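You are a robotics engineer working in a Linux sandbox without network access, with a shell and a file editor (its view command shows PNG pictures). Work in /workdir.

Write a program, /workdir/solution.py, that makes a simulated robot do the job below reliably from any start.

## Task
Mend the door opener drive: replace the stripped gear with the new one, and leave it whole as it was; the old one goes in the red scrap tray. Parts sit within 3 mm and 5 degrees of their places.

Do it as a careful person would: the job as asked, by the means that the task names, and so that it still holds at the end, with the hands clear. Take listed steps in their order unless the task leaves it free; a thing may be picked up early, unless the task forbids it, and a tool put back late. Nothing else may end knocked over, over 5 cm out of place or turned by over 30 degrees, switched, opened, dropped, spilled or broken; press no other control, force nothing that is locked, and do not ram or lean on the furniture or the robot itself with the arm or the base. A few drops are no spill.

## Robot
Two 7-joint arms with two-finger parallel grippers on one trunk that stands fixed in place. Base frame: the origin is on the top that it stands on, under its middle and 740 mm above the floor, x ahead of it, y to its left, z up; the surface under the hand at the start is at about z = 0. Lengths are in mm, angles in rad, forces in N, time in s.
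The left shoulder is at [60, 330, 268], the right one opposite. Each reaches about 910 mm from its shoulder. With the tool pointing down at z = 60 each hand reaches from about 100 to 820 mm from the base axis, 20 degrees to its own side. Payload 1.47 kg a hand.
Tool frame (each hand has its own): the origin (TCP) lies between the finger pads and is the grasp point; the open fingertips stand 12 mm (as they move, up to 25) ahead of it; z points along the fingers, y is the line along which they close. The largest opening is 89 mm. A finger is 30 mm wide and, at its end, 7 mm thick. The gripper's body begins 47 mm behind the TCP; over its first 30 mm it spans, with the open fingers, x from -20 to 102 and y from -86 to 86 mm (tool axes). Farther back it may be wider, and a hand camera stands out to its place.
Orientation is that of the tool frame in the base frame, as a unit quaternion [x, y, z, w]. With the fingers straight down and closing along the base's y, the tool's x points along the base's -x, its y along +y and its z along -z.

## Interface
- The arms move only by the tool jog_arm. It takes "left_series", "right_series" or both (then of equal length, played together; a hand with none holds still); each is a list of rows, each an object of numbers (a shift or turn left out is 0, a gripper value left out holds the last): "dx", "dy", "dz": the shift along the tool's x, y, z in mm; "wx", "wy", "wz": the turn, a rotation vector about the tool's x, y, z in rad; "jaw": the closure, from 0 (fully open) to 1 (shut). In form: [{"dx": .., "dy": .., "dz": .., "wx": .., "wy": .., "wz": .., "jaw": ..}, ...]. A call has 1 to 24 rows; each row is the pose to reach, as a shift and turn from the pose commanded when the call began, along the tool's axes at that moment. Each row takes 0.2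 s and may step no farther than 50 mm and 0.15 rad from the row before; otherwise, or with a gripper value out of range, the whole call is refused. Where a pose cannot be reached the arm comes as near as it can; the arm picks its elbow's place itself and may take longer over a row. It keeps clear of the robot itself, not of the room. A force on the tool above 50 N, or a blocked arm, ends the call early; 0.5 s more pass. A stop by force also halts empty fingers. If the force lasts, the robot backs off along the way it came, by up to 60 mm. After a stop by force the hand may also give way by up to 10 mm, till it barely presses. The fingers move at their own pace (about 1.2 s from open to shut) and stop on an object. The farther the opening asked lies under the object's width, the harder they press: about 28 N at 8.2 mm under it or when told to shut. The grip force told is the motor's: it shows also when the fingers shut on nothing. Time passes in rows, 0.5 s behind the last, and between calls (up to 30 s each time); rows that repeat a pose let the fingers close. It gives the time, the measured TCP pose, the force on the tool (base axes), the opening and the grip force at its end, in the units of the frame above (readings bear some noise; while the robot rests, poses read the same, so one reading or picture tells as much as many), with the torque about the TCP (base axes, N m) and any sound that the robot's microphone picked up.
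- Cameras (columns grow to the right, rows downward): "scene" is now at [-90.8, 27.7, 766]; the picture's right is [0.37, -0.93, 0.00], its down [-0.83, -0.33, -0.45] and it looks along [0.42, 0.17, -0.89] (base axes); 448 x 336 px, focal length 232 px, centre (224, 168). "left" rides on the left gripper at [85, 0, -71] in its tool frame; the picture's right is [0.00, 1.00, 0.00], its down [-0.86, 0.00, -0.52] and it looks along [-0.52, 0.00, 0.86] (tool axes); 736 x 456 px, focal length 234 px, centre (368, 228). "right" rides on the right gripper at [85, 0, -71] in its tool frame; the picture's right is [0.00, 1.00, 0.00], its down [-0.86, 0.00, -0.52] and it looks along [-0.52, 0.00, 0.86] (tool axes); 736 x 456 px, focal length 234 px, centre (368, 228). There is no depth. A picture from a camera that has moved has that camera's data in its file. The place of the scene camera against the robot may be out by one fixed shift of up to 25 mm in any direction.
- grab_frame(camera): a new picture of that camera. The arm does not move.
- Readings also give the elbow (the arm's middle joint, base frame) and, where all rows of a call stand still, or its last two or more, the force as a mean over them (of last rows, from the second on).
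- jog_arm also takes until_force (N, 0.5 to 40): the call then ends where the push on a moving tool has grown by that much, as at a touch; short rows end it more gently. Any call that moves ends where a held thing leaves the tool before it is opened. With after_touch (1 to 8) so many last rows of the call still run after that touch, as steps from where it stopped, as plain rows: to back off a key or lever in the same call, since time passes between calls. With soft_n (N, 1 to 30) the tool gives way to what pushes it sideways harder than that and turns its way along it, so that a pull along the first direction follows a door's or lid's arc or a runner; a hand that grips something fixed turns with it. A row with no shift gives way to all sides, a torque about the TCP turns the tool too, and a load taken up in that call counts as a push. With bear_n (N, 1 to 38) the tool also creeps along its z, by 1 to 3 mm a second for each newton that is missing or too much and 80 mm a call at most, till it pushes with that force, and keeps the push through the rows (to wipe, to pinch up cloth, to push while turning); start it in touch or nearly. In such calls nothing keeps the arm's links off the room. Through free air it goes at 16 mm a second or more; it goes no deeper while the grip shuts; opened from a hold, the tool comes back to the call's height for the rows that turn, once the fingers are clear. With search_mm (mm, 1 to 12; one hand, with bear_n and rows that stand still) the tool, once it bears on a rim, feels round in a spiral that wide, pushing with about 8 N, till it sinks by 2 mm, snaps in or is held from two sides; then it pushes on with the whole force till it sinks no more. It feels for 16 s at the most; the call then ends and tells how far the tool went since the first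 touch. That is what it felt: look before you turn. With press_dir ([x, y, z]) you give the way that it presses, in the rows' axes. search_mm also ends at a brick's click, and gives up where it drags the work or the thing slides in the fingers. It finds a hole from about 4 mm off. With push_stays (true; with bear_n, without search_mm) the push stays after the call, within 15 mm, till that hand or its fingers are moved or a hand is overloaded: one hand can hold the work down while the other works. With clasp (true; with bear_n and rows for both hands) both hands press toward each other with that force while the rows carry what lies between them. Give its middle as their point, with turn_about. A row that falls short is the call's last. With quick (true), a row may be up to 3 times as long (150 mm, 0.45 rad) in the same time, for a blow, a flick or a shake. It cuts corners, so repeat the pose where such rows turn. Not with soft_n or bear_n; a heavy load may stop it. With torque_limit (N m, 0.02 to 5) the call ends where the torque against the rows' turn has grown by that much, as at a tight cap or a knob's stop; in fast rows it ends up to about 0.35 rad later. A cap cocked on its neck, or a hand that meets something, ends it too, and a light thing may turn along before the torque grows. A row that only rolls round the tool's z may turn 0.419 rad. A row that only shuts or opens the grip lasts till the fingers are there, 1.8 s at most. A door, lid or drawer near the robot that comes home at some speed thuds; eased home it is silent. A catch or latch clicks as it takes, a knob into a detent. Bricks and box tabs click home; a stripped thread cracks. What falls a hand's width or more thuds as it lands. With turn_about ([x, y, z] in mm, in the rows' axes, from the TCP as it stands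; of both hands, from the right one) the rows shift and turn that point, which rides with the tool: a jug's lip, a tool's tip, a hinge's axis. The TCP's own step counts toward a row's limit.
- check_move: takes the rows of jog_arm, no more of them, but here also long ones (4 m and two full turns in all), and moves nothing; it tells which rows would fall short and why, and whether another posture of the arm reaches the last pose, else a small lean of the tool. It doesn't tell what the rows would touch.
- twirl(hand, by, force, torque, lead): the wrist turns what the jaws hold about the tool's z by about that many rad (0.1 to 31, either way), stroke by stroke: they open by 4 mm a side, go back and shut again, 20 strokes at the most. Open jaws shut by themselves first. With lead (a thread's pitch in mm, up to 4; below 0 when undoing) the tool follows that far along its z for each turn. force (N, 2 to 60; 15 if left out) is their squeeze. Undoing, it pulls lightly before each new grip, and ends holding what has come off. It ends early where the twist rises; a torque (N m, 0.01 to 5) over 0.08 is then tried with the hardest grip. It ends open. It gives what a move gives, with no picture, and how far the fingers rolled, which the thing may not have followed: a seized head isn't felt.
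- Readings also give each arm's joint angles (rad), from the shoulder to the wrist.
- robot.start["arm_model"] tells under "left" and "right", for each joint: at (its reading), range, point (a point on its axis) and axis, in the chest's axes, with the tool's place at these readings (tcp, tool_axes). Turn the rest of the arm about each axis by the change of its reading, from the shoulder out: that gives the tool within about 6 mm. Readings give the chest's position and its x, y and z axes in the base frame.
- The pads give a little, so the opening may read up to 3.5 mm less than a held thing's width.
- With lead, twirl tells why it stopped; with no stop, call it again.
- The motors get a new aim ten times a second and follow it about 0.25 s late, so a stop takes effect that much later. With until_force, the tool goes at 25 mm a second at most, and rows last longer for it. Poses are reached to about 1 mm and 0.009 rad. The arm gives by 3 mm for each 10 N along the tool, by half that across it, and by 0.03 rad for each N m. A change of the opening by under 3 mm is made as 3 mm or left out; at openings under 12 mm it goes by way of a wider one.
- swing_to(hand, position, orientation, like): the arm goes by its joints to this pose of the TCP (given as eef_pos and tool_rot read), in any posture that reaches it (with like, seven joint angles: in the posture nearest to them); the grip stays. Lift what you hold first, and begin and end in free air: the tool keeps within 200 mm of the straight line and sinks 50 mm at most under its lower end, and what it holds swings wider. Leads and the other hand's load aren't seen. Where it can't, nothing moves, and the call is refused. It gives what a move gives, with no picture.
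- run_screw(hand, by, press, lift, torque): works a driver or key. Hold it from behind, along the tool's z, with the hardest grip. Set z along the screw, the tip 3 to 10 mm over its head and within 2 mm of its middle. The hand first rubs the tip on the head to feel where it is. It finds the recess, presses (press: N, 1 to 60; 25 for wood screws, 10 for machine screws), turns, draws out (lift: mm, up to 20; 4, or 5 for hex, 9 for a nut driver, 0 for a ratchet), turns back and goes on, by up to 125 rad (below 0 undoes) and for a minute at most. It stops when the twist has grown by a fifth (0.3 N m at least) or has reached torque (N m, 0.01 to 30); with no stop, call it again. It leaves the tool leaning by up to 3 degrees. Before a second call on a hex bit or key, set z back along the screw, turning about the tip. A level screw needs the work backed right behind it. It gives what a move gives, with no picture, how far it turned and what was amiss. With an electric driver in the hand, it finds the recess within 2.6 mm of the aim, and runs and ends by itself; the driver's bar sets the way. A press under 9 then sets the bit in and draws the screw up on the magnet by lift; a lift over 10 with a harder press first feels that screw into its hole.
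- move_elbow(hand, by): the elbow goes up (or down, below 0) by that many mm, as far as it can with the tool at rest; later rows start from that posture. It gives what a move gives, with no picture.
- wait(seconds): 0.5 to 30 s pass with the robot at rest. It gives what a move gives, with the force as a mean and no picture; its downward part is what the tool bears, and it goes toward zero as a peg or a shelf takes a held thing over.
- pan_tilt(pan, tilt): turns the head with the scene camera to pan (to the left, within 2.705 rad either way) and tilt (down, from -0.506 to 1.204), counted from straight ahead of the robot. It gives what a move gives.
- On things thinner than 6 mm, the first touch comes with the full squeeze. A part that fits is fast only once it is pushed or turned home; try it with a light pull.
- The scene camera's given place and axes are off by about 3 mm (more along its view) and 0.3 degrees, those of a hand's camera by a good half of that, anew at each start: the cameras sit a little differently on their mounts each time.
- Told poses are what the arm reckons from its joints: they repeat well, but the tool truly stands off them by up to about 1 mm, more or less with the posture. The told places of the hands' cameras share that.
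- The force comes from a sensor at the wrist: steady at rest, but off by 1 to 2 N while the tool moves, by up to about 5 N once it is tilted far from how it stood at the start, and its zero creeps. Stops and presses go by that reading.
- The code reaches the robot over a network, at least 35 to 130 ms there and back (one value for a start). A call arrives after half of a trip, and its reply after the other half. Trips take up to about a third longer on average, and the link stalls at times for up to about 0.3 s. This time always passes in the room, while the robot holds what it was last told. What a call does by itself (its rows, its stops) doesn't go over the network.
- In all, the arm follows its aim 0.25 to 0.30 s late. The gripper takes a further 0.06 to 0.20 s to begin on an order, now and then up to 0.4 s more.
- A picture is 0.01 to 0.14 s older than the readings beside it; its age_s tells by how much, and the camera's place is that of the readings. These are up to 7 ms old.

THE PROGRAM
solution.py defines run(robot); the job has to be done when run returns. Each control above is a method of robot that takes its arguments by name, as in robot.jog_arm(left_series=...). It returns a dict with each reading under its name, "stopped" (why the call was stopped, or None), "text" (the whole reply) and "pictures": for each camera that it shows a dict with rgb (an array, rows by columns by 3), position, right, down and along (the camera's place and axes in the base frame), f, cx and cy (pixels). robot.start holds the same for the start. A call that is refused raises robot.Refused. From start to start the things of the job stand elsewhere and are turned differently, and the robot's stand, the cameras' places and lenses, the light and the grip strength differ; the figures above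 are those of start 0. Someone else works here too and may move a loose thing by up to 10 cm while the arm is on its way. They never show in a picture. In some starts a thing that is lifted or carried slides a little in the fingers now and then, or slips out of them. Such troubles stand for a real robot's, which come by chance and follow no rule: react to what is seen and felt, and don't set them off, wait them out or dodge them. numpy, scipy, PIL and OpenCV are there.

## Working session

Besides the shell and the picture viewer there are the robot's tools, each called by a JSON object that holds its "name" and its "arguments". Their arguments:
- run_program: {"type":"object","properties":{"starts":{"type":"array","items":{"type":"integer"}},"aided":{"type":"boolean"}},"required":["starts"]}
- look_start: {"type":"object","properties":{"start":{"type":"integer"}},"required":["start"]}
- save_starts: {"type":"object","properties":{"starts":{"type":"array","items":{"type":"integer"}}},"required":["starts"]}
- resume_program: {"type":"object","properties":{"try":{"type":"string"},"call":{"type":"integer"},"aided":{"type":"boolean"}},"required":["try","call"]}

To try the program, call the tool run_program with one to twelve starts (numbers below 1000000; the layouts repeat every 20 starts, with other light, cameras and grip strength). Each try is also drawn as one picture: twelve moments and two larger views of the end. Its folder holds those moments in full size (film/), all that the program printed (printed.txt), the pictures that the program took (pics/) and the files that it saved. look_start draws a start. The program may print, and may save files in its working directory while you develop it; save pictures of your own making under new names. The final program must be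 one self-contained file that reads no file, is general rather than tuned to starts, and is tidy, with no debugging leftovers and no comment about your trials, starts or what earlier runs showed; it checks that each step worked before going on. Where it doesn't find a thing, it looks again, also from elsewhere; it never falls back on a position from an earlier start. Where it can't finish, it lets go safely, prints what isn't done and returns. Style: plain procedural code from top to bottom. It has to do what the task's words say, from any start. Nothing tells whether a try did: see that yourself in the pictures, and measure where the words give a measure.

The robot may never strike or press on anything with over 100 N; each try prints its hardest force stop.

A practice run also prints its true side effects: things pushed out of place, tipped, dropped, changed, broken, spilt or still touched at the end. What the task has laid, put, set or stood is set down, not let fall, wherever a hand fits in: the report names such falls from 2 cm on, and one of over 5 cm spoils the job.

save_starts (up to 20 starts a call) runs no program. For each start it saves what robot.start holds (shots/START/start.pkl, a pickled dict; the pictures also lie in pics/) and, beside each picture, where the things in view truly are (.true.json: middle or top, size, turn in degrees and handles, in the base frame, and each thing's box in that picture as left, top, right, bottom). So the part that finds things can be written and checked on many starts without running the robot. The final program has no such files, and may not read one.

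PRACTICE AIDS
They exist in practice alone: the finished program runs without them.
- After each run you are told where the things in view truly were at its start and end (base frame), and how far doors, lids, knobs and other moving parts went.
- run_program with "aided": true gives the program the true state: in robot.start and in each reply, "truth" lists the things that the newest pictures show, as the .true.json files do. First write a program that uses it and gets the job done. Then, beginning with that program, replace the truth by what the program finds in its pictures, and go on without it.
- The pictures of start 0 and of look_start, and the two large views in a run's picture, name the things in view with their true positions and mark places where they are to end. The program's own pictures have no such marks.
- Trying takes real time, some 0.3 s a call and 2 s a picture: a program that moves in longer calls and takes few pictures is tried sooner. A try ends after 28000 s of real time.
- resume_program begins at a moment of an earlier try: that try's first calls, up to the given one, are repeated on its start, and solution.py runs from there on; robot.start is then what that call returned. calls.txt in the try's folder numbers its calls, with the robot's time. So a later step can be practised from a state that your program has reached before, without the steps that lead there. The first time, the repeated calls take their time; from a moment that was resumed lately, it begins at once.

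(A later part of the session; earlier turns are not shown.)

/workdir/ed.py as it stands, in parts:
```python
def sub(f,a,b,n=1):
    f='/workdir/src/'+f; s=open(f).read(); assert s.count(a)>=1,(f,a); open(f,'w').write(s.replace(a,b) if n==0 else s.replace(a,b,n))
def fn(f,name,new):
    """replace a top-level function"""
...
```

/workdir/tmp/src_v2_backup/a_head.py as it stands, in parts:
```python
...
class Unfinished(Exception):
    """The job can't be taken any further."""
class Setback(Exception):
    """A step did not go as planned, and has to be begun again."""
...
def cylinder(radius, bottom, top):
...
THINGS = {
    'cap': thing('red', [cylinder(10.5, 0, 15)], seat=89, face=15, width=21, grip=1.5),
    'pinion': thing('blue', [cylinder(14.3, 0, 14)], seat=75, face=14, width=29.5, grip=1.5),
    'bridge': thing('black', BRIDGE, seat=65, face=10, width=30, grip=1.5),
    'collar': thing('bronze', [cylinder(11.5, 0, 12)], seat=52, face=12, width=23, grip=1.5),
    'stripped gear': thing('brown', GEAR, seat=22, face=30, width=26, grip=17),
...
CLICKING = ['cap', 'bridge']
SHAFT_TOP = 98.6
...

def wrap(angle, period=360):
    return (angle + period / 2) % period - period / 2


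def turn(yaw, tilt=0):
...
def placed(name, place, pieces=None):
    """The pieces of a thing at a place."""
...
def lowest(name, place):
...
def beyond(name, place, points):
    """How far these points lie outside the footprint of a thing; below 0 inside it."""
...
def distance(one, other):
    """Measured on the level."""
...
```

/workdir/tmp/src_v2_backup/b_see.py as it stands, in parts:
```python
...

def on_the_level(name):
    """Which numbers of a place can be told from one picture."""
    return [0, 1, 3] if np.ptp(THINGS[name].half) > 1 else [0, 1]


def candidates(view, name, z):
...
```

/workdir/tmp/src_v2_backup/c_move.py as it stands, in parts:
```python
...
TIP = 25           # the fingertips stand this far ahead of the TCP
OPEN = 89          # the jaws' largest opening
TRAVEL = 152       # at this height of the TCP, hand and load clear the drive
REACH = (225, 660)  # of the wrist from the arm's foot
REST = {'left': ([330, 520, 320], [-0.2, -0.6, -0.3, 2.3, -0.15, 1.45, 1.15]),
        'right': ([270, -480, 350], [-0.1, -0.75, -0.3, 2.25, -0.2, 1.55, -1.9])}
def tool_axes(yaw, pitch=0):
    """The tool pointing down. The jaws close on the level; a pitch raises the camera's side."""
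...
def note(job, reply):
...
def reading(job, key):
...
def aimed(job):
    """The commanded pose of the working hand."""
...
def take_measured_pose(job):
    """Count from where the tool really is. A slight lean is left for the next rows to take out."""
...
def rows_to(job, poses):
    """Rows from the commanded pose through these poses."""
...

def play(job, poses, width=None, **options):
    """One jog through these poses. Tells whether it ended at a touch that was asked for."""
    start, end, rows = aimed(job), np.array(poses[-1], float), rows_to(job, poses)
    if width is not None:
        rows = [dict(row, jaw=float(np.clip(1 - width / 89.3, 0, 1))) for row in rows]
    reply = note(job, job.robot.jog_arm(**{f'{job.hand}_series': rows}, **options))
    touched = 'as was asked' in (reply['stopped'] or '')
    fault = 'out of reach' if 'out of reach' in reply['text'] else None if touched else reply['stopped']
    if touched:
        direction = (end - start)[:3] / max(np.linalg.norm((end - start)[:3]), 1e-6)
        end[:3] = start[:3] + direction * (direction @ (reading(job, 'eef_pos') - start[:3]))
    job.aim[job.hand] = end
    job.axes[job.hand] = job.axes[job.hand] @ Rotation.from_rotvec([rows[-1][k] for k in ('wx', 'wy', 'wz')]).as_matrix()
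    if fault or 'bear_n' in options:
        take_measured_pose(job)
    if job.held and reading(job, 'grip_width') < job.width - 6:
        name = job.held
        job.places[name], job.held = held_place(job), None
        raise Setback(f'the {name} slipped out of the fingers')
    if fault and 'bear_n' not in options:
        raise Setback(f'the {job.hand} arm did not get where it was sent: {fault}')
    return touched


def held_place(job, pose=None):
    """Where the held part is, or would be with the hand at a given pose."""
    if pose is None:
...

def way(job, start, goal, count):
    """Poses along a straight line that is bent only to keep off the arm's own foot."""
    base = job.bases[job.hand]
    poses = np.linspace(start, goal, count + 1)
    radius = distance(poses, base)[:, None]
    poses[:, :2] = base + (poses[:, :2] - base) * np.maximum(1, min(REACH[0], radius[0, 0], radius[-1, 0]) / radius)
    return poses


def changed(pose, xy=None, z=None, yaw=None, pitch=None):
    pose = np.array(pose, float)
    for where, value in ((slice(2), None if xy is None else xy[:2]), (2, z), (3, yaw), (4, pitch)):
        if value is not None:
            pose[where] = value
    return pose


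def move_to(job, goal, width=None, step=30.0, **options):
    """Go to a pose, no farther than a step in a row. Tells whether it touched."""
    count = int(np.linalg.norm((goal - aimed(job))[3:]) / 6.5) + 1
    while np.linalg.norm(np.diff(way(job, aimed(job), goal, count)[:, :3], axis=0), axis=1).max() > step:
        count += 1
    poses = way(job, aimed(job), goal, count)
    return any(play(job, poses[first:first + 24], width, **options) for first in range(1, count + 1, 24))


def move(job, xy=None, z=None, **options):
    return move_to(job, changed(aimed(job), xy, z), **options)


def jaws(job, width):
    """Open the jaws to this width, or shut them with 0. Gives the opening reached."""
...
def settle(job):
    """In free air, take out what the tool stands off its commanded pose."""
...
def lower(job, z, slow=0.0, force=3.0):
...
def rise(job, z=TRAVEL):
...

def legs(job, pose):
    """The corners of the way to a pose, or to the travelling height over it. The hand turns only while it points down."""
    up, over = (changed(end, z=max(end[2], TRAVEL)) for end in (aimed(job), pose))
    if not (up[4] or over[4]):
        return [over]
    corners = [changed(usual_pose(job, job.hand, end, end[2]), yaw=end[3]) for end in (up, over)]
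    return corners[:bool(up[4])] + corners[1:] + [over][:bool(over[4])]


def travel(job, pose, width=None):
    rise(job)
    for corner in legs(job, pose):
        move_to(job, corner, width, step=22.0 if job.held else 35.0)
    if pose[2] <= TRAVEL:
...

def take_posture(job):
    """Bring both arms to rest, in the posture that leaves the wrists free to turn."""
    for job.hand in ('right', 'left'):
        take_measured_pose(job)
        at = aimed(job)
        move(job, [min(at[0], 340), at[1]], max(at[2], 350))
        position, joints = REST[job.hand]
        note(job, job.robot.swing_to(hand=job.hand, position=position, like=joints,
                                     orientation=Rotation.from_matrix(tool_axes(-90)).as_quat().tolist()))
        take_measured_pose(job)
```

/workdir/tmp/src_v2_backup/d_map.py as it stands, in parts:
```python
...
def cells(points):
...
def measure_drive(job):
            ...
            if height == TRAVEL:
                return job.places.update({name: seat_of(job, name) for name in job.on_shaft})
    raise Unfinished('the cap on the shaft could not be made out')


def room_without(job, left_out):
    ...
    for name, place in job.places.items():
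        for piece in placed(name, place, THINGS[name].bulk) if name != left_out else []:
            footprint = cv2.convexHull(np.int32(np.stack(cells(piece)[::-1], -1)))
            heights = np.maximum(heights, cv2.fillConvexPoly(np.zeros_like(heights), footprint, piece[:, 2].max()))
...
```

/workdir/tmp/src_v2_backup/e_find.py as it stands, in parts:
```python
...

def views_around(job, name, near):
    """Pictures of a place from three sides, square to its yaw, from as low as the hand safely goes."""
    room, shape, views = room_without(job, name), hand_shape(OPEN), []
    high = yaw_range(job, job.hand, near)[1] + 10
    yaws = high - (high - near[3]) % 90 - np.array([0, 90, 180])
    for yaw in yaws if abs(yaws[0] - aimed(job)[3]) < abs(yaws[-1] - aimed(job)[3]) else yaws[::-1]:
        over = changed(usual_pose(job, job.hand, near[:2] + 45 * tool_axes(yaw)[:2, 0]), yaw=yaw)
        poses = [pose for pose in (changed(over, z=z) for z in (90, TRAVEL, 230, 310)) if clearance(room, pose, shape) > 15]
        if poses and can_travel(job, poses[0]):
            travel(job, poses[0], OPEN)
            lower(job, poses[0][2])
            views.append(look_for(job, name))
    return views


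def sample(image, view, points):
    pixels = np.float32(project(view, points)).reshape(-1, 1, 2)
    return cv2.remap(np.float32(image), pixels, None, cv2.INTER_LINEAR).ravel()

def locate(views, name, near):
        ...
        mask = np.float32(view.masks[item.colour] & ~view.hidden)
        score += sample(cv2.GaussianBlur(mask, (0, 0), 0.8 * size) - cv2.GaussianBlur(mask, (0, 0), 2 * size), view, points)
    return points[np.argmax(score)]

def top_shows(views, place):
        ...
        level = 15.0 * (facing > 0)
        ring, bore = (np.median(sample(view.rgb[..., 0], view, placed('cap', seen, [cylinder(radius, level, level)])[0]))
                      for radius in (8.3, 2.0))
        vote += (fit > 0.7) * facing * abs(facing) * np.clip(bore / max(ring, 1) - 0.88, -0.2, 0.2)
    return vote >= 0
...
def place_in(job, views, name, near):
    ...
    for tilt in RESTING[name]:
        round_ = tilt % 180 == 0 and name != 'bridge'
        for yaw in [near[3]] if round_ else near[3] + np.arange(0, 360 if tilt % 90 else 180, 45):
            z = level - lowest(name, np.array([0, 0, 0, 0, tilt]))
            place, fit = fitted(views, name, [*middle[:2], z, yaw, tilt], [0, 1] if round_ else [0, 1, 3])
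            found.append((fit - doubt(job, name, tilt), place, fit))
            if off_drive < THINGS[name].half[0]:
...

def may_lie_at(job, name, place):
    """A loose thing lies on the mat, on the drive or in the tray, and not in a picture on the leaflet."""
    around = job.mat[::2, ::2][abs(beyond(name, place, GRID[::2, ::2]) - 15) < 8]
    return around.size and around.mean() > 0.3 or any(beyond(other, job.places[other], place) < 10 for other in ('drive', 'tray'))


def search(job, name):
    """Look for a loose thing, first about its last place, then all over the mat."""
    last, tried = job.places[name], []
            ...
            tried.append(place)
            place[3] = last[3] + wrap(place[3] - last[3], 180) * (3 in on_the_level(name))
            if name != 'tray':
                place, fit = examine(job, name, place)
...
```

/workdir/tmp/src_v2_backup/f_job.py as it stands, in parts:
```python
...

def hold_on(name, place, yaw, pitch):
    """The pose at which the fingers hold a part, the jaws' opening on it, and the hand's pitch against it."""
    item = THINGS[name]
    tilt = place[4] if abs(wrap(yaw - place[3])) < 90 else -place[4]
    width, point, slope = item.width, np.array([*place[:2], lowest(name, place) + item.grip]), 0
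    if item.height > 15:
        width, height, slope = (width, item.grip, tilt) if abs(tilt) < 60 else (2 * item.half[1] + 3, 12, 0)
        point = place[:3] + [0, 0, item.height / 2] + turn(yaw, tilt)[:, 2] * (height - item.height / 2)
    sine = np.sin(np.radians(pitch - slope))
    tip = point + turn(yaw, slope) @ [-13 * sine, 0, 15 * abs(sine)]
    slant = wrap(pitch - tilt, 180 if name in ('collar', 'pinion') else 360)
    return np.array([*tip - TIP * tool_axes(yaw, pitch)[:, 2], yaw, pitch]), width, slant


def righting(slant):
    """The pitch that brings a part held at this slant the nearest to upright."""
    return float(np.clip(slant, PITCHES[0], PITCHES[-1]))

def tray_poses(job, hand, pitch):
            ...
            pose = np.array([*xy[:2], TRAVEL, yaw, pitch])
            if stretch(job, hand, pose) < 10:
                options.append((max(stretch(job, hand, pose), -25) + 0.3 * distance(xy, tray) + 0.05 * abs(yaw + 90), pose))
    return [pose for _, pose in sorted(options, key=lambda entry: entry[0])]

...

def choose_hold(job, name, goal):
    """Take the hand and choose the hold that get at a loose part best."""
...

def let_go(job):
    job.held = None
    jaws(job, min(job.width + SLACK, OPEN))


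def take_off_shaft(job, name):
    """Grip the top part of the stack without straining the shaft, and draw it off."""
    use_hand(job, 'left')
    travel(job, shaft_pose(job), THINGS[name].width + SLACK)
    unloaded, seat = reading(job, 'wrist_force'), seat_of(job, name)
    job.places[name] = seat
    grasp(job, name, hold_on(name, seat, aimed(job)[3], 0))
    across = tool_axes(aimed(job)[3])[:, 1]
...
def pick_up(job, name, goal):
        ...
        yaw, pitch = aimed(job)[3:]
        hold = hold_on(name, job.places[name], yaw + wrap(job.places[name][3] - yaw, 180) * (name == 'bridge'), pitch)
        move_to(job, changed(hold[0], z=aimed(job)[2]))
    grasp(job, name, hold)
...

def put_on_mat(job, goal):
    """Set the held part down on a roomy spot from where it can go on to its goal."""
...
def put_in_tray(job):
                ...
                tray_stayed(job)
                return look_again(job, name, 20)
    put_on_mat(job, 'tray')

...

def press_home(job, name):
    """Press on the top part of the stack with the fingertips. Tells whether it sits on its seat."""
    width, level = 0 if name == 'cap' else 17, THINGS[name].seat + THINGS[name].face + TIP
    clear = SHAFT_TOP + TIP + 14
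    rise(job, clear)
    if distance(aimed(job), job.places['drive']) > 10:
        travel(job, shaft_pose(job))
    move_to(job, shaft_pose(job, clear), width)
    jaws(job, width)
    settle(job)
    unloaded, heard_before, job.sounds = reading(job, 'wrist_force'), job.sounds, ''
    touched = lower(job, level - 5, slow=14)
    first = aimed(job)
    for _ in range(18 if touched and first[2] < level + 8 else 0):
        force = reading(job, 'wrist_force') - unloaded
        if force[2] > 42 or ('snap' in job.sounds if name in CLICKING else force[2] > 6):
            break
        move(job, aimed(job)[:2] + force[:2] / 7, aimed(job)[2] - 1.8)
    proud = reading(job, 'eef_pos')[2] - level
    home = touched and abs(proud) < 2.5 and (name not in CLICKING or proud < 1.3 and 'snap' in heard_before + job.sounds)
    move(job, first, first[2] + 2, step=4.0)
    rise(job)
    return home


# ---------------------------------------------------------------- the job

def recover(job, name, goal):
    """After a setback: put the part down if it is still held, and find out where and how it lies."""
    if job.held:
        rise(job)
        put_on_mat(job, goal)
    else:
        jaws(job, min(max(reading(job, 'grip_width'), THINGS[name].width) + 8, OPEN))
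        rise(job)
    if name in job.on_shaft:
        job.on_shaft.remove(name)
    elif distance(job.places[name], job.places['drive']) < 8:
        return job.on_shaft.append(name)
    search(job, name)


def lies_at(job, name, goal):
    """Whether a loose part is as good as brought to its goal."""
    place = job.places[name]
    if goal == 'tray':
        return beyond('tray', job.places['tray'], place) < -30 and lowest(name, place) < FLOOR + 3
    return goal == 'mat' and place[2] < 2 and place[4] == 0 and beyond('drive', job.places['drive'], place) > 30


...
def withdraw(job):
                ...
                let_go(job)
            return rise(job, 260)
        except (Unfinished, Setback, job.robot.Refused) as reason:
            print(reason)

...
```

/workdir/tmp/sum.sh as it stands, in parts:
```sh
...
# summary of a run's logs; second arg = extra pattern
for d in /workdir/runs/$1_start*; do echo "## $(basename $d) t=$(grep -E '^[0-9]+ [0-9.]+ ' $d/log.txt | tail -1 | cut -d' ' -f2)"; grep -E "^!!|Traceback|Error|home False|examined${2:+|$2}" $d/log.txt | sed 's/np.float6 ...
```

```bash
cd /workdir
cat > tmp/e_tidy.py <<'E'
import sys; sys.path.insert(0,'/workdir')
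from ed import sub, fn
# ---- arms
fn('c_move.py','play','''
def play(job, poses, width=None, **options):
    """One jog through these poses. Tells whether it ended at a touch that was asked for."""
    start, end, rows = aimed(job), np.array(poses[-1], float), rows_to(job, poses)
    if width is not None:
        rows = [dict(row, jaw=float(np.clip(1 - width / 89.3, 0, 1))) for row in rows]
    reply = note(job, job.robot.jog_arm(**{f'{job.hand}_series': rows}, **options))
    touched = 'as was asked' in (reply['stopped'] or '')
    fault = None if touched else reply['stopped']
    if 'out of reach' in reply['text']:
        fault = 'out of reach'
    if touched:
        direction = (end - start)[:3] / max(np.linalg.norm((end - start)[:3]), 1e-6)
        end[:3] = start[:3] + direction * (direction @ (reading(job, 'eef_pos') - start[:3]))
    spin = Rotation.from_rotvec([rows[-1][key] for key in ('wx', 'wy', 'wz')])
    job.aim[job.hand], job.axes[job.hand] = end, job.axes[job.hand] @ spin.as_matrix()
    if fault or 'bear_n' in options:
        take_measured_pose(job)
    if job.held and reading(job, 'grip_width') < job.width - 6:
        name = job.held
        job.places[name], job.held = held_place(job), None
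        raise Setback(f'the {name} slipped out of the fingers')
    if fault and 'bear_n' not in options:
        raise Setback(f'the {job.hand} arm did not get where it was sent: {fault}')
    return touched
''')
fn('c_move.py','way','''
def way(job, start, goal, count):
    """Poses along a straight line that is bent only to keep off the arm's own foot."""
    base = job.bases[job.hand]
    poses = np.linspace(start, goal, count + 1)
    radius = distance(poses, base)[:, None]
    least = min(REACH[0], radius[0, 0], radius[-1, 0])
    poses[:, :2] = base + (poses[:, :2] - base) * np.maximum(1, least / radius)
    return poses
''')
fn('c_move.py','changed','''
def changed(pose, xy=None, z=None, yaw=None, pitch=None):
    """A copy of a pose or a place, with some of its numbers replaced."""
    pose = np.array(pose, float)
    if xy is not None:
        pose[:2] = xy[:2]
    for index, value in ((2, z), (3, yaw), (4, pitch)):
        if value is not None:
            pose[index] = value
    return pose
''')
fn('c_move.py','move_to','''
def move_to(job, goal, width=None, step=30.0, **options):
    """Go to a pose, no farther than a step in a row. Tells whether it touched."""
    count = int(np.linalg.norm((goal - aimed(job))[3:]) / 6.5) + 1
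    while np.linalg.norm(np.diff(way(job, aimed(job), goal, count)[:, :3], axis=0), axis=1).max() > step:
        count += 1
    poses = way(job, aimed(job), goal, count)
    for first in range(1, count + 1, 24):
        if play(job, poses[first:first + 24], width, **options):
            return True
    return False
''')
fn('c_move.py','legs','''
def legs(job, pose):
    """The corners of the way to the travelling height over a pose. The hand turns only while it points down."""
    up, over = (changed(end, z=max(end[2], TRAVEL)) for end in (aimed(job), pose))
    corners = []
    if up[4]:
        corners.append(changed(usual_pose(job, job.hand, up, up[2]), yaw=up[3]))
    if up[4] or over[4]:
        corners.append(changed(usual_pose(job, job.hand, over, over[2]), yaw=over[3]))
    if over[4] or not up[4]:
        corners.append(over)
    return corners
''')
fn('c_move.py','take_posture','''
def take_posture(job):
    """Bring the working arm to rest, in the posture that leaves its wrist free to turn."""
    take_measured_pose(job)
    at = aimed(job)
    move(job, [min(at[0], 340), at[1]], max(at[2], 350))
    position, joints = REST[job.hand]
    orientation = Rotation.from_matrix(tool_axes(-90)).as_quat().tolist()
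    note(job, job.robot.swing_to(hand=job.hand, position=position, orientation=orientation, like=joints))
    take_measured_pose(job)
''')
sub('f_job.py','''        take_posture(job)
        survey(job)''','''        for hand in ('right', 'left'):
            job.hand = hand
            take_posture(job)
        survey(job)''')
# ---- map
sub('d_map.py','''                return job.places.update({name: seat_of(job, name) for name in job.on_shaft})
''','''                job.places.update({name: seat_of(job, name) for name in job.on_shaft})
                return
''')
sub('d_map.py','''        for piece in placed(name, place, THINGS[name].bulk) if name != left_out else []:
''','''        if name == left_out:
            continue
        for piece in placed(name, place, THINGS[name].bulk):
''')
# ---- finding
fn('e_find.py','views_around','''
def views_around(job, name, near):
    """Pictures of a place from three sides, square to its yaw, from as low as the hand safely goes."""
    room, shape, views = room_without(job, name), hand_shape(OPEN), []
    high = yaw_range(job, job.hand, near)[1] + 10
    yaws = high - (high - near[3]) % 90 - np.array([0, 90, 180])
    if abs(yaws[0] - aimed(job)[3]) >= abs(yaws[-1] - aimed(job)[3]):
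        yaws = yaws[::-1]
    for yaw in yaws:
        over = changed(usual_pose(job, job.hand, near[:2] + 45 * tool_axes(yaw)[:2, 0]), yaw=yaw)
        poses = [changed(over, z=z) for z in (90, TRAVEL, 230, 310)]
        poses = [pose for pose in poses if clearance(room, pose, shape) > 15]
        if poses and can_travel(job, poses[0]):
            travel(job, poses[0], OPEN)
            lower(job, poses[0][2])
            views.append(look_for(job, name))
    return views
''')
sub('e_find.py','''        score += sample(cv2.GaussianBlur(mask, (0, 0), 0.8 * size) - cv2.GaussianBlur(mask, (0, 0), 2 * size), view, points)
''','''        patches = cv2.GaussianBlur(mask, (0, 0), 0.8 * size) - cv2.GaussianBlur(mask, (0, 0), 2 * size)
        score += sample(patches, view, points)
''')
sub('e_find.py','''        ring, bore = (np.median(sample(view.rgb[..., 0], view, placed('cap', seen, [cylinder(radius, level, level)])[0]))
                      for radius in (8.3, 2.0))
''','''        circles = placed('cap', seen, [cylinder(8.3, level, level), cylinder(2.0, level, level)])
        ring, bore = (np.median(sample(view.rgb[..., 0], view, circle)) for circle in circles)
''')
sub('e_find.py','''        round_ = tilt % 180 == 0 and name != 'bridge'
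        for yaw in [near[3]] if round_ else near[3] + np.arange(0, 360 if tilt % 90 else 180, 45):
            z = level - lowest(name, np.array([0, 0, 0, 0, tilt]))
''','''        round_ = tilt % 180 == 0 and name != 'bridge'
        turns = [0] if round_ else np.arange(0, 360 if tilt % 90 else 180, 45)
        z = level - lowest(name, np.array([0, 0, 0, 0, tilt]))
        for yaw in np.add(near[3], turns):
''')
fn('e_find.py','may_lie_at','''
def may_lie_at(job, name, place):
    """A loose thing lies on the mat, on the drive or in the tray, and not in a picture on the leaflet."""
    if any(beyond(other, job.places[other], place) < 10 for other in ('drive', 'tray')):
        return True
    around = job.mat[::2, ::2][abs(beyond(name, place, GRID[::2, ::2]) - 15) < 8]
    return around.size > 0 and around.mean() > 0.3
''')
sub('e_find.py','''            place[3] = last[3] + wrap(place[3] - last[3], 180) * (3 in on_the_level(name))
''','''            place[3] = last[3] + (0 if is_round(name) else wrap(place[3] - last[3], 180))
''')
fn('b_see.py','on_the_level','''
def on_the_level(name):
    """Which numbers of a place can be told from one picture."""
    return [0, 1] if is_round(name) else [0, 1, 3]
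''')
sub('a_head.py','''def wrap(angle''','''def is_round(name):
    return np.ptp(THINGS[name].half) <= 1


def wrap(angle''')
sub('e_find.py','''        round_ = tilt % 180 == 0 and name != 'bridge'
''','''        round_ = is_round(name) and tilt % 180 == 0
''')
# ---- job
fn('f_job.py','hold_on','''
def hold_on(name, place, yaw, pitch):
    """The pose at which the fingers hold a part, the jaws' opening on it, and the hand's pitch against it."""
    item = THINGS[name]
    tilt = place[4] if abs(wrap(yaw - place[3])) < 90 else -place[4]
    middle, axis = place[:3] + [0, 0, item.height / 2], turn(yaw, tilt)[:, 2]
    if item.height <= 15:       # a small part is taken low down, however it lies
        width, slope, point = item.width, 0, np.array([*place[:2], lowest(name, place) + item.grip])
    elif abs(tilt) < 60:
        width, slope, point = item.width, tilt, middle + axis * (item.grip - item.height / 2)
    else:                       # a gear that lies upside down is taken by its rim
        width, slope, point = 2 * item.half[1] + 3, 0, middle + axis * (12 - item.height / 2)
    sine = np.sin(np.radians(pitch - slope))
    tip = point + turn(yaw, slope) @ [-13 * sine, 0, 15 * abs(sine)]
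    slant = wrap(pitch - tilt, 180 if name in ('collar', 'pinion') else 360)
    return np.array([*tip - TIP * tool_axes(yaw, pitch)[:, 2], yaw, pitch]), width, slant
''')
sub('f_job.py','''            if stretch(job, hand, pose) < 10:
                options.append((max(stretch(job, hand, pose), -25) + 0.3 * distance(xy, tray) + 0.05 * abs(yaw + 90), pose))
''','''            strain = stretch(job, hand, pose)
            if strain < 10:
                options.append((max(strain, -25) + 0.3 * distance(xy, tray) + 0.05 * abs(yaw + 90), pose))
''')
fn('f_job.py','choose_hold','''
def holds_in_reach(job, hand, name):
    """All the holds on a loose part that this hand can take. Only an upright round part may be taken at any yaw."""
    place = job.places[name]
    low, high = yaw_range(job, hand, place)
    step = 15 if is_round(name) and abs(wrap(place[4], 180)) <= 5 else 180
    yaws = [yaw for yaw in place[3] + np.arange(-720, 721, step) if low - 20 <= yaw <= high + 25]
    holds = [hold_on(name, place, yaw, pitch) for yaw in yaws for pitch in PITCHES]
    return [hold for hold in holds if stretch(job, hand, hold[0]) < 15]


def choose_hold(job, name, goal):
    """Take the hand and choose the hold that get at a loose part best."""
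    place, room = job.places[name], room_without(job, name)
    if name == 'bridge' and abs(place[4]) > 90:
        raise Unfinished('the bridge lies upside down, and is too long to be tipped over')
    options = []
    for hand in REST:
        holds, usual = holds_in_reach(job, hand, name), usual_pose(job, hand, place)[3]
        direct = {slant: serves(job, goal, hand, slant) for slant in {hold[2] for hold in holds}}
        for pose, width, slant in holds:
            yaw, pitch = pose[3:]
            gap = clearance(room, pose, hand_shape(width + SLACK))
            roomy = min(gap, 12) if gap > 0 else 2 * gap - 35
            handy = (4 * (hand == job.hand) - 0.03 * abs(yaw - usual) - 0.01 * abs(wrap(yaw - place[3]))
                     - 0.12 * abs(pitch) - 0.2 * max(0, stretch(job, hand, pose) + 20))
            useful = 12 * direct[slant] - 0.6 * abs(slant - righting(slant)) - 6 * (slant > 30)
            failures = sum(abs(yaw - failed) < 55 for failed in job.failed_yaws)
            options.append((roomy + handy + useful - 4 * failures, hand, (pose, width, slant)))
    for _, hand, hold in sorted(options, key=lambda entry: -entry[0])[:60]:
        use_hand(job, hand)
        if can_travel(job, hold[0]):
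            return hold
    raise Unfinished(f'the {name} lies where no hand can get at it')
''')
sub('f_job.py','''        hold = hold_on(name, job.places[name], yaw + wrap(job.places[name][3] - yaw, 180) * (name == 'bridge'), pitch)
''','''        if not is_round(name):
            yaw += wrap(job.places[name][3] - yaw, 180)
        hold = hold_on(name, job.places[name], yaw, pitch)
''')
sub('f_job.py','''    let_go(job)
    rise(job)
    if abs(place[4]) > 5:
        search(job, name)
    return True
''','''    let_go(job)
    rise(job)
    return True


def check_set_down(job, name):
    """See that a part stayed where it was let go. One that was let go aslant has tipped over."""
    if abs(job.places[name][4]) > 5:
        search(job, name)
    else:
        look_again(job, name, 20)
''')
fn('f_job.py','put_on_mat','''
def spots_on_mat(job, goal):
    """Poses that put the held part on a roomy spot from where it can go on to its goal, the best first."""
    name, start, end = job.held, aimed(job), job.places['tray' if goal == 'tray' else 'drive']
    room = room_without(job, name)
    part = (np.vstack(placed(name, held_place(job, start))) - start[:3]) @ tool_axes(*start[3:])
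    shape = np.vstack([hand_shape(job.width + SLACK), part])
    spots = GRID[::6, ::6][((room[1] > 15) & job.mat & (GRID[..., 0] >= 165))[::6, ::6]]
    for hand in {job.hand, hand_for(job, end)}:
        radius = distance(spots, job.bases[hand])
        spots = spots[(radius > REACH[0] + 25) & (radius < REACH[1] - 25)]
    options = []
    detours = (distance(spots, start) + distance(spots, end)) / 2
    for xy, detour in zip(spots[np.argsort(detours)], np.sort(detours)[:400]):
        low, high = yaw_range(job, job.hand, xy)
        usual = usual_pose(job, job.hand, xy)[3]
        cluttered = (room[1][cells(np.linspace(start[:2], xy, 20))] < 15).mean()
        for aside in np.arange(-180, 181, 45) if job.slant else [0]:
            pose = resting_pose(job, xy, 0, usual + aside)
            if not low <= pose[3] <= high or stretch(job, job.hand, pose) >= 0:
                continue
            gap = clearance(room, changed(pose, z=pose[2] + 1), shape)
            if abs(job.slant - pose[4]) > 40:       # the part will be taken again from the other side
                next_hold = changed(pose, xy, 36, pitch=PITCHES[0] + PITCHES[-1] - pose[4])
                gap = min(gap, clearance(room, next_hold, shape))
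            if gap > 5:
                options.append((min(gap, 40) - (0.07 + 0.1 * cluttered) * detour - 0.03 * abs(aside), pose))
    return [pose for _, pose in sorted(options, key=lambda entry: -entry[0])]


def put_on_mat(job, goal):
    name, tried = job.held, []
    for pose in spots_on_mat(job, goal):
        if len(tried) < 12 and all(distance(pose, other) > 45 for other in tried):
            tried.append(pose)
            if can_travel(job, pose) and set_down(job, pose):
                check_set_down(job, name)
                return
    raise Unfinished(f'there is no room on the mat for the {name}')
''')
sub('f_job.py','''                return look_again(job, name, 20)
''','''                check_set_down(job, name)
                return
''')
fn('f_job.py','press_home','''
def press_home(job, name):
    """Press on the top part of the stack with the fingertips. Tells whether it sits on its seat."""
    width = 0 if name == 'cap' else 17
    level, clear = THINGS[name].seat + THINGS[name].face + TIP, SHAFT_TOP + TIP + 14
    rise(job, clear)
    if distance(aimed(job), job.places['drive']) > 10:
        travel(job, shaft_pose(job))
    move_to(job, shaft_pose(job, clear), width)
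    jaws(job, width)
    settle(job)
    unloaded, heard_before, job.sounds = reading(job, 'wrist_force'), job.sounds, ''
    touched = lower(job, level - 5, slow=14)
    first = aimed(job)
    if touched and first[2] < level + 8:
        for _ in range(18):
            force = reading(job, 'wrist_force') - unloaded
            if force[2] > 42 or ('snap' in job.sounds if name in CLICKING else force[2] > 6):
                break
            move(job, aimed(job)[:2] + force[:2] / 7, aimed(job)[2] - 1.8)
    proud = reading(job, 'eef_pos')[2] - level
    clicked = proud < 1.3 and 'snap' in heard_before + job.sounds
    move(job, first, first[2] + 2, step=4.0)
    rise(job)
    return touched and abs(proud) < 2.5 and (clicked or name not in CLICKING)
''')
fn('f_job.py','recover','''
def recover(job, name, goal):
    """After a setback: put the part down if it is still held, and find out where and how it lies."""
    if job.held:
        rise(job)
        put_on_mat(job, goal)
    else:
        jaws(job, min(max(reading(job, 'grip_width'), THINGS[name].width) + 8, OPEN))
        rise(job)
    if name in job.on_shaft:
        job.on_shaft.remove(name)
    elif distance(job.places[name], job.places['drive']) < 8:       # let go over the shaft, so it can be felt there
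        job.on_shaft.append(name)
        return
    if not can_travel(job, usual_pose(job, job.hand, aimed(job), 320)):
        take_posture(job)
    search(job, name)
''')
sub('f_job.py','''    return goal == 'mat' and place[2] < 2 and place[4] == 0 and beyond('drive', job.places['drive'], place) > 30
''','''    upright = place[2] < 2 and place[4] == 0
    return goal == 'mat' and upright and beyond('drive', job.places['drive'], place) > 30
''')
sub('f_job.py','''            return rise(job, 260)
''','''            rise(job, 260)
            return
''')
E
python3 tmp/e_tidy.py && ./build.sh; awk 'length>118 {print FILENAME":"FNR": "length}' src/[a-f]_*.py | tr '\n' ' '; python3 -c "
import main as M
print({n:M.is_round(n) for n in M.THINGS})"
```

```text
1161 main.py
{'cap': np.True_, 'pinion': np.True_, 'bridge': np.False_, 'collar': np.True_, 'stripped gear': np.True_, 'new gear': np.True_, 'tray': np.False_, 'drive': np.False_}
```

{"name": "run_program", "arguments": {"starts": [72,73,74,75,76,77,78,79,80,81,82,83]}}

```text
start 72: the program ran to its end; ended at 422 s after 263 calls; force stops 0; side effects: none; picture: runs/025_start72/film.png
truly, at the start (base frame, mm): new gear middle [336.0, 473.0, 15.0], turned -109.0 degrees; blue limit pinion middle [330.0, 300.0, 82.0], turned -90.0 degrees; bearing bridge middle [330.0, 300.0, 75.0], turned -90.0 degrees; red shaft cap middle [330.0, 300.0, 97.0], turned -90.0 degrees; stripped gear middle [330.0, 300.0, 37.0], turned -90.0 degrees; scrap tray top [197.0, -7.0, 4.0], turned -53.0 degrees; red scrap tray middle [197.0, -7.0, 13.0], turned -53.0 degrees; leaflet middle [614.0, 403.0, 133.0], turned -91.0 degrees; hinge middle [647.0, -232.0, 4.0], turned -60.0 degrees
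truly, at the end (base frame, mm): new gear middle [330.0, 300.0, 37.0], turned -108.0 degrees; bearing bridge middle [330.0, 300.0, 75.0], turned -90.0 degrees; red shaft cap middle [330.0, 300.0, 97.0], turned -90.0 degrees; stripped gear middle [199.0, -5.0, 19.0], turned -108.0 degrees; scrap tray top [197.0, -7.0, 4.0], turned -53.0 degrees; leaflet middle [614.0, 403.0, 133.0], turned -91.0 degrees; red scrap tray middle [197.0, -7.0, 13.0], turned -53.0 degrees
The drive is mended, and the stripped gear lies in the tray.

start 73: the program ran to its end; ended at 422 s after 268 calls; force stops 0; side effects: none; picture: runs/025_start73/film.png
truly, at the start (base frame, mm): new gear middle [182.0, 203.0, 15.0], turned 171.0 degrees; blue limit pinion middle [330.0, 200.0, 82.0], turned -90.0 degrees; bearing bridge middle [330.0, 200.0, 75.0], turned -90.0 degrees; red shaft cap middle [330.0, 200.0, 97.0], turned -90.0 degrees; stripped gear middle [330.0, 200.0, 37.0], turned -90.0 degrees; scrap tray top [169.0, 1.0, 4.0], turned -67.0 degrees; leaflet middle [589.0, 119.0, 133.0], turned -88.0 degrees
truly, at the end (base frame, mm): new gear middle [330.0, 200.0, 37.0], turned 157.0 degrees; blue limit pinion middle [330.0, 200.0, 82.0], turned -89.0 degrees; bearing bridge middle [330.0, 200.0, 75.0], turned -90.0 degrees; red shaft cap middle [330.0, 200.0, 97.0], turned -89.0 degrees; stripped gear middle [171.0, 0.0, 19.0], turned -112.0 degrees; scrap tray top [169.0, 1.0, 4.0], turned -67.0 degrees; leaflet middle [589.0, 119.0, 133.0], turned -88.0 degrees; red scrap tray middle [169.0, 1.0, 13.0], turned -67.0 degrees
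The drive is mended, and the stripped gear lies in the tray.

start 74: the program ran to its end; ended at 507 s after 320 calls; force stops 0; side effects: none; picture: runs/025_start74/film.png
truly, at the start (base frame, mm): new gear middle [259.0, 227.0, 15.0], turned 30.0 degrees; blue limit pinion middle [330.0, 50.0, 82.0], turned -90.0 degrees; bearing bridge middle [330.0, 50.0, 75.0], turned -90.0 degrees; red shaft cap middle [330.0, 50.0, 97.0], turned -90.0 degrees; stripped gear middle [330.0, 50.0, 37.0], turned -90.0 degrees; scrap tray top [247.0, -243.0, 4.0], turned -113.0 degrees; leaflet middle [598.0, -1.0, 133.0], turned -92.0 degrees; red scrap tray middle [247.0, -243.0, 13.0], turned -113.0 degrees
truly, at the end (base frame, mm): new gear middle [330.0, 50.0, 37.0], turned 29.0 degrees; blue limit pinion middle [330.0, 50.0, 82.0], turned -95.0 degrees; bearing bridge middle [330.0, 50.0, 75.0], turned 90.0 degrees; red shaft cap middle [330.0, 50.0, 97.0], turned -9.0 degrees; stripped gear middle [248.0, -242.0, 19.0], turned -107.0 degrees; scrap tray top [247.0, -243.0, 4.0], turned -113.0 degrees; leaflet middle [598.0, -1.0, 133.0], turned -92.0 degrees; red scrap tray middle [247.0, -243.0, 13.0], turned -113.0 degrees
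@56 the bridge slipped out of the fingers
@173 the bridge slipped out of the fingers
@268 the cap slipped out of the fingers
The drive is mended, and the stripped gear lies in the tray.

start 75: the program ran to its end; ended at 418 s after 271 calls; force stops 0; side effects: none; picture: runs/025_start75/film.png
truly, at the start (base frame, mm): new gear middle [469.0, 255.0, 15.0], turned -111.0 degrees; blue limit pinion middle [380.0, 0.0, 82.0], turned -90.0 degrees; bearing bridge middle [380.0, 0.0, 75.0], turned -90.0 degrees; red shaft cap middle [380.0, 0.0, 97.0], turned -90.0 degrees; stripped gear middle [380.0, 0.0, 37.0], turned -90.0 degrees; scrap tray top [261.0, -323.0, 4.0], turned -71.0 degrees; red scrap tray middle [261.0, -323.0, 13.0], turned -71.0 degrees; leaflet middle [654.0, 72.0, 133.0], turned -93.0 degrees
truly, at the end (base frame, mm): new gear middle [380.0, 0.0, 37.0], turned 61.0 degrees; bearing bridge middle [380.0, 0.0, 75.0], turned -90.0 degrees; red shaft cap middle [380.0, 0.0, 97.0], turned -90.0 degrees; stripped gear middle [252.0, -298.0, 19.0], turned -113.0 degrees; scrap tray top [261.0, -323.0, 4.0], turned -71.0 degrees; leaflet middle [654.0, 72.0, 133.0], turned -93.0 degrees; red scrap tray middle [261.0, -323.0, 13.0], turned -71.0 degrees
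@101 the new gear is no longer where it was
The drive is mended, and the stripped gear lies in the tray.

start 76: the program ran to its end; ended at 960 s after 568 calls; force stops 1, the hardest at 64 N; side effects: none; picture: runs/025_start76/film.png
truly, at the start (base frame, mm): new gear middle [426.0, 309.0, 15.0], turned -20.0 degrees; blue limit pinion middle [380.0, 100.0, 82.0], turned -90.0 degrees; bearing bridge middle [380.0, 100.0, 75.0], turned -90.0 degrees; red shaft cap middle [380.0, 100.0, 97.0], turned -90.0 degrees; stripped gear middle [380.0, 100.0, 37.0], turned -90.0 degrees; scrap tray top [179.0, -88.0, 4.0], turned -122.0 degrees; leaflet middle [648.0, 170.0, 133.0], turned -89.0 degrees; red scrap tray middle [179.0, -88.0, 13.0], turned -122.0 degrees
truly, at the end (base frame, mm): new gear middle [380.0, 100.0, 37.0], turned -21.0 degrees; bronze thrust collar middle [380.0, 99.0, 58.0], turned -90.0 degrees; blue limit pinion middle [380.0, 99.0, 82.0], turned -77.0 degrees; bearing bridge middle [380.0, 100.0, 75.0], turned -90.0 degrees; red shaft cap middle [354.0, -415.0, 11.0], turned 173.0 degrees; stripped gear middle [186.0, -271.0, 19.0], turned -66.0 degrees; scrap tray top [197.0, -237.0, 4.0], turned -138.0 degrees; red scrap tray middle [197.0, -237.0, 13.0], turned -138.0 degrees
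@231 the cap slipped out of the fingers
@276 the fingers met something over the cap
@324 the fingers met something over the cap
@375 the fingers met something over the cap
@515 Stopped: there is no room on the mat for the cap. Not done: cap to the shaft
@565 the left arm did not get where it was sent: stopped in row 16 (left hand): the force on the tool passed its limit at 64 N (the readings are from after the stop); the commanded pose is now the measured one

start 77: the program ran to its end; ended at 408 s after 237 calls; force stops 0; side effects: none; picture: runs/025_start77/film.png
truly, at the start (base frame, mm): new gear middle [415.0, 517.0, 15.0], turned 76.0 degrees; blue limit pinion middle [380.0, 200.0, 82.0], turned -90.0 degrees; bearing bridge middle [380.0, 200.0, 75.0], turned -90.0 degrees; red shaft cap middle [380.0, 200.0, 97.0], turned -90.0 degrees; stripped gear middle [380.0, 200.0, 37.0], turned -90.0 degrees; scrap tray top [220.0, -37.0, 4.0], turned -69.0 degrees; leaflet middle [625.0, 211.0, 133.0], turned -78.0 degrees; red scrap tray middle [220.0, -37.0, 13.0], turned -69.0 degrees; ear defenders middle [650.0, 750.0, 41.0], turned -70.0 degrees
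truly, at the end (base frame, mm): new gear middle [380.0, 200.0, 37.0], turned 73.0 degrees; bearing bridge middle [380.0, 200.0, 75.0], turned -90.0 degrees; red shaft cap middle [380.0, 200.0, 97.0], turned -90.0 degrees; stripped gear middle [221.0, -36.0, 19.0], turned -106.0 degrees; scrap tray top [220.0, -37.0, 4.0], turned -69.0 degrees; leaflet middle [625.0, 211.0, 133.0], turned -78.0 degrees; red scrap tray middle [220.0, -37.0, 13.0], turned -69.0 degrees
The drive is mended, and the stripped gear lies in the tray.

start 78: the program ran to its end; ended at 416 s after 250 calls; force stops 0; side effects: none; picture: runs/025_start78/film.png
truly, at the start (base frame, mm): new gear middle [214.0, 49.0, 15.0], turned 126.0 degrees; blue limit pinion middle [330.0, 150.0, 82.0], turned -90.0 degrees; bearing bridge middle [330.0, 150.0, 75.0], turned -90.0 degrees; red shaft cap middle [330.0, 150.0, 97.0], turned -90.0 degrees; stripped gear middle [330.0, 150.0, 37.0], turned -90.0 degrees; scrap tray top [333.0, -171.0, 4.0], turned -55.0 degrees; leaflet middle [559.0, 222.0, 133.0], turned -81.0 degrees; red scrap tray middle [333.0, -171.0, 13.0], turned -55.0 degrees
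truly, at the end (base frame, mm): new gear middle [330.0, 149.0, 37.0], turned 147.0 degrees; bearing bridge middle [330.0, 150.0, 75.0], turned -90.0 degrees; red shaft cap middle [330.0, 150.0, 97.0], turned -90.0 degrees; stripped gear middle [334.0, -171.0, 19.0], turned -101.0 degrees; scrap tray top [333.0, -171.0, 4.0], turned -55.0 degrees; leaflet middle [559.0, 222.0, 133.0], turned -81.0 degrees; red scrap tray middle [333.0, -171.0, 13.0], turned -55.0 degrees
The drive is mended, and the stripped gear lies in the tray.

start 79: the program ran to its end; ended at 482 s after 275 calls; force stops 0; side effects: none; picture: runs/025_start79/film.png
truly, at the start (base frame, mm): new gear middle [213.0, 244.0, 15.0], turned 102.0 degrees; blue limit pinion middle [380.0, 100.0, 82.0], turned -90.0 degrees; bearing bridge middle [380.0, 100.0, 75.0], turned -90.0 degrees; red shaft cap middle [380.0, 100.0, 97.0], turned -90.0 degrees; stripped gear middle [380.0, 100.0, 37.0], turned -90.0 degrees; scrap tray top [273.0, -198.0, 4.0], turned -99.0 degrees; red scrap tray middle [273.0, -198.0, 13.0], turned -99.0 degrees; leaflet middle [649.0, 159.0, 133.0], turned -93.0 degrees
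truly, at the end (base frame, mm): new gear middle [380.0, 100.0, 37.0], turned 102.0 degrees; bearing bridge middle [380.0, 100.0, 75.0], turned -90.0 degrees; red shaft cap middle [380.0, 100.0, 97.0], turned -91.0 degrees; stripped gear middle [271.0, -195.0, 19.0], turned -108.0 degrees; scrap tray top [273.0, -198.0, 4.0], turned -99.0 degrees; leaflet middle [649.0, 159.0, 133.0], turned -93.0 degrees; red scrap tray middle [273.0, -198.0, 13.0], turned -99.0 degrees
The drive is mended, and the stripped gear lies in the tray.

start 80: the program ran to its end; ended at 423 s after 249 calls; force stops 0; side effects: none; picture: runs/025_start80/film.png
truly, at the start (base frame, mm): new gear middle [361.0, 436.0, 15.0], turned 72.0 degrees; blue limit pinion middle [380.0, 250.0, 82.0], turned -90.0 degrees; bearing bridge middle [380.0, 250.0, 75.0], turned -90.0 degrees; red shaft cap middle [380.0, 250.0, 97.0], turned -90.0 degrees; stripped gear middle [380.0, 250.0, 37.0], turned -90.0 degrees; scrap tray top [261.0, -35.0, 4.0], turned -121.0 degrees; red scrap tray middle [261.0, -35.0, 13.0], turned -121.0 degrees; leaflet middle [641.0, 255.0, 133.0], turned -93.0 degrees
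truly, at the end (base frame, mm): new gear middle [380.0, 250.0, 37.0], turned 73.0 degrees; bearing bridge middle [380.0, 250.0, 75.0], turned -90.0 degrees; red shaft cap middle [380.0, 250.0, 97.0], turned -90.0 degrees; stripped gear middle [261.0, -35.0, 19.0], turned -101.0 degrees; scrap tray top [261.0, -35.0, 4.0], turned -121.0 degrees; leaflet middle [641.0, 255.0, 133.0], turned -93.0 degrees; red scrap tray middle [261.0, -35.0, 13.0], turned -121.0 degrees
The drive is mended, and the stripped gear lies in the tray.

start 81: the program ran to its end; ended at 432 s after 274 calls; force stops 0; side effects: none; picture: runs/025_start81/film.png
truly, at the start (base frame, mm): new gear middle [423.0, 243.0, 15.0], turned -30.0 degrees; blue limit pinion middle [380.0, 0.0, 82.0], turned -90.0 degrees; bearing bridge middle [380.0, 0.0, 75.0], turned -90.0 degrees; red shaft cap middle [380.0, 0.0, 97.0], turned -90.0 degrees; stripped gear middle [380.0, 0.0, 37.0], turned -90.0 degrees; scrap tray top [227.0, -231.0, 4.0], turned -76.0 degrees; leaflet middle [617.0, 37.0, 133.0], turned -88.0 degrees; red scrap tray middle [227.0, -231.0, 13.0], turned -76.0 degrees
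truly, at the end (base frame, mm): new gear middle [380.0, 0.0, 37.0], turned -32.0 degrees; bronze thrust collar middle [259.0, 114.0, 6.0], turned 65.0 degrees; blue limit pinion middle [376.0, 145.0, 7.0], turned -90.0 degrees; bearing bridge middle [166.0, 102.0, 10.0], turned -105.0 degrees; red shaft cap middle [225.0, 26.0, 8.0], turned -101.0 degrees; stripped gear middle [228.0, -229.0, 19.0], turned -113.0 degrees; scrap tray top [227.0, -231.0, 4.0], turned -76.0 degrees; leaflet middle [617.0, 37.0, 133.0], turned -88.0 degrees; red scrap tray middle [227.0, -231.0, 13.0], turned -76.0 degrees
@159 the jaws missed the collar
@213 the jaws missed the collar
@258 Stopped: there is no room on the mat for the collar. Not done: collar to the shaft, bridge to the shaft, pinion to the shaft, cap to the shaft
@270 there is no room on the mat for the collar

start 82: the program ran to its end; ended at 924 s after 621 calls; force stops 1, the hardest at 50 N; side effects: none; picture: runs/025_start82/film.png
truly, at the start (base frame, mm): new gear middle [306.0, 555.0, 15.0], turned -43.0 degrees; blue limit pinion middle [280.0, 300.0, 82.0], turned -90.0 degrees; bearing bridge middle [280.0, 300.0, 75.0], turned -90.0 degrees; red shaft cap middle [280.0, 300.0, 97.0], turned -90.0 degrees; stripped gear middle [280.0, 300.0, 37.0], turned -90.0 degrees; scrap tray top [330.0, -58.0, 4.0], turned -124.0 degrees; leaflet middle [511.0, 302.0, 133.0], turned -83.0 degrees; red scrap tray middle [330.0, -58.0, 13.0], turned -124.0 degrees
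truly, at the end (base frame, mm): new gear middle [280.0, 300.0, 37.0], turned -43.0 degrees; bearing bridge middle [280.0, 300.0, 75.0], turned -90.0 degrees; red shaft cap middle [280.0, 300.0, 97.0], turned -91.0 degrees; stripped gear middle [329.0, -58.0, 19.0], turned -95.0 degrees; scrap tray top [330.0, -58.0, 4.0], turned -124.0 degrees; leaflet middle [511.0, 302.0, 133.0], turned -83.0 degrees; red scrap tray middle [330.0, -58.0, 13.0], turned -124.0 degrees
@162 the bridge is no longer where it was
@194 the fingers met something over the bridge
@226 the fingers met something over the bridge
@258 the fingers met something over the bridge
@291 the fingers met something over the bridge
@324 the fingers met something over the bridge
@358 the fingers met something over the bridge
@393 the fingers met something over the bridge
@431 the left arm did not get where it was sent: stopped in row 3 (left hand): the force on the tool passed its limit at 50 N (the readings are from after the stop); the commanded pose is now the measured one
@468 the fingers met something over the bridge
@504 the fingers met something over the bridge
The drive is mended, and the stripped gear lies in the tray.

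start 83: the program ran to its end; ended at 419 s after 247 calls; force stops 0; side effects: none; picture: runs/025_start83/film.png
truly, at the start (base frame, mm): new gear middle [338.0, 488.0, 15.0], turned -161.0 degrees; blue limit pinion middle [380.0, 300.0, 82.0], turned -90.0 degrees; bearing bridge middle [380.0, 300.0, 75.0], turned -90.0 degrees; red shaft cap middle [380.0, 300.0, 97.0], turned -90.0 degrees; stripped gear middle [380.0, 300.0, 37.0], turned -90.0 degrees; scrap tray top [434.0, -49.0, 4.0], turned -110.0 degrees; red scrap tray middle [434.0, -49.0, 13.0], turned -110.0 degrees; leaflet middle [595.0, 318.0, 133.0], turned -91.0 degrees; hinge middle [697.0, -232.0, 4.0], turned -60.0 degrees
truly, at the end (base frame, mm): new gear middle [380.0, 300.0, 37.0], turned -158.0 degrees; bearing bridge middle [380.0, 300.0, 75.0], turned -90.0 degrees; red shaft cap middle [380.0, 300.0, 97.0], turned -90.0 degrees; stripped gear middle [435.0, -50.0, 19.0], turned -85.0 degrees; scrap tray top [434.0, -49.0, 4.0], turned -110.0 degrees; leaflet middle [595.0, 318.0, 133.0], turned -91.0 degrees; red scrap tray middle [434.0, -49.0, 13.0], turned -110.0 degrees
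The drive is mended, and the stripped gear lies in the tray.
```

```bash
cd /workdir; f(){ sed 's/np.float64//g; s/array//g' | tr -s ' ' | cut -c1-150; }; echo 81; grep -nE "^==|^!!|seen|examined|hold |spot|offset|survey \{" runs/025_start81/log.txt | f | tail -42
```

```text
81
37: seen cap [ 224. 23.1 0. -101.6 0. ]
38:== pinion mat
44: spot [375. 144.7 27.2 -90. 0. ] slant 0.0
52: seen pinion [375.5 142.1 0. -90. 0. ]
53:== bridge mat
60: spot [ 165. 99.9 27.2 -105.5 0. ] slant 0.0
68: seen bridge [ 165. 100.1 0. -105.4 0. ]
69:== collar mat
77: spot [ 210.1 -49.8 26. -108.5 0. ] slant 0.0
85: seen collar [ 209.4 -51.3 0. -108.5 0. ]
86:== stripped gear tray
94: spot [ 227.1 -229.9 46.3 -113.8 0. ] slant 0.0
104: seen stripped gear [ 227.4 -230.4 4. -113.8 0. ]
105:== new gear shaft
106: hold left (([423.6, 237.2, 42. , -89.1, 0. ]), 26, (0.0))
111: seen new gear [423.4 243.6 0. 105.9 0. ]
115: seen new gear [424.5 242.1 0. 105.9 0. ]
122: offset [-0.7 0. 26.9]
140:== collar shaft
141: hold left (([ 209.4, -51.3, 26.5, -108.5, 0. ]), 23, (0.0))
145: seen collar [ 209.6 -51.5 0. -108.5 0. ]
150: seen collar [ 208.9 -53.4 0. -108.5 0. ]
157: offset [-2.5 0. 21. ]
180:!! Setback the jaws missed the collar
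196: examined [367.2 20.5 45. 94.8 82.2] 0.83
197: hold left (([ 366.4, 30.3, 66.9, -265.2, 55. ]), 23, (-27.2179097910132))
202: seen collar [367.5 21.7 45. 94.8 82.2]
206: seen collar [366.8 21.8 45. 94.8 82.2]
212: offset [-11.9 0. 20.1]
213: spot [270. 119.3 29. -90. -25. ] slant -27.2179097910132
224: seen collar [268.2 101.3 10. -90. 2.2]
225: hold left (([ 268.2, 101.3, 36.1, -150. , 0. ]), 23, (-2.2179097910131986))
229: seen collar [269.4 98. 10. -90. 2.2]
233: seen collar [270.4 98.5 10. -90. 2.2]
239:!! Setback the jaws missed the collar
257: examined [258.3 113.9 5.5 60.8 90. ] 0.88
258: hold left (([ 263.1, 122.5, 28.1, -299.2, 55. ]), 23, (-35.0))
263: seen collar [258.3 113.9 5.5 60.8 90. ]
267: seen collar [258.3 113.9 5.5 60.8 90. ]
273: offset [-8.1 0. 18.1]
286:!! Unfinished there is no room on the mat for the collar
299:!! Unfinished there is no room on the mat for the collar
```

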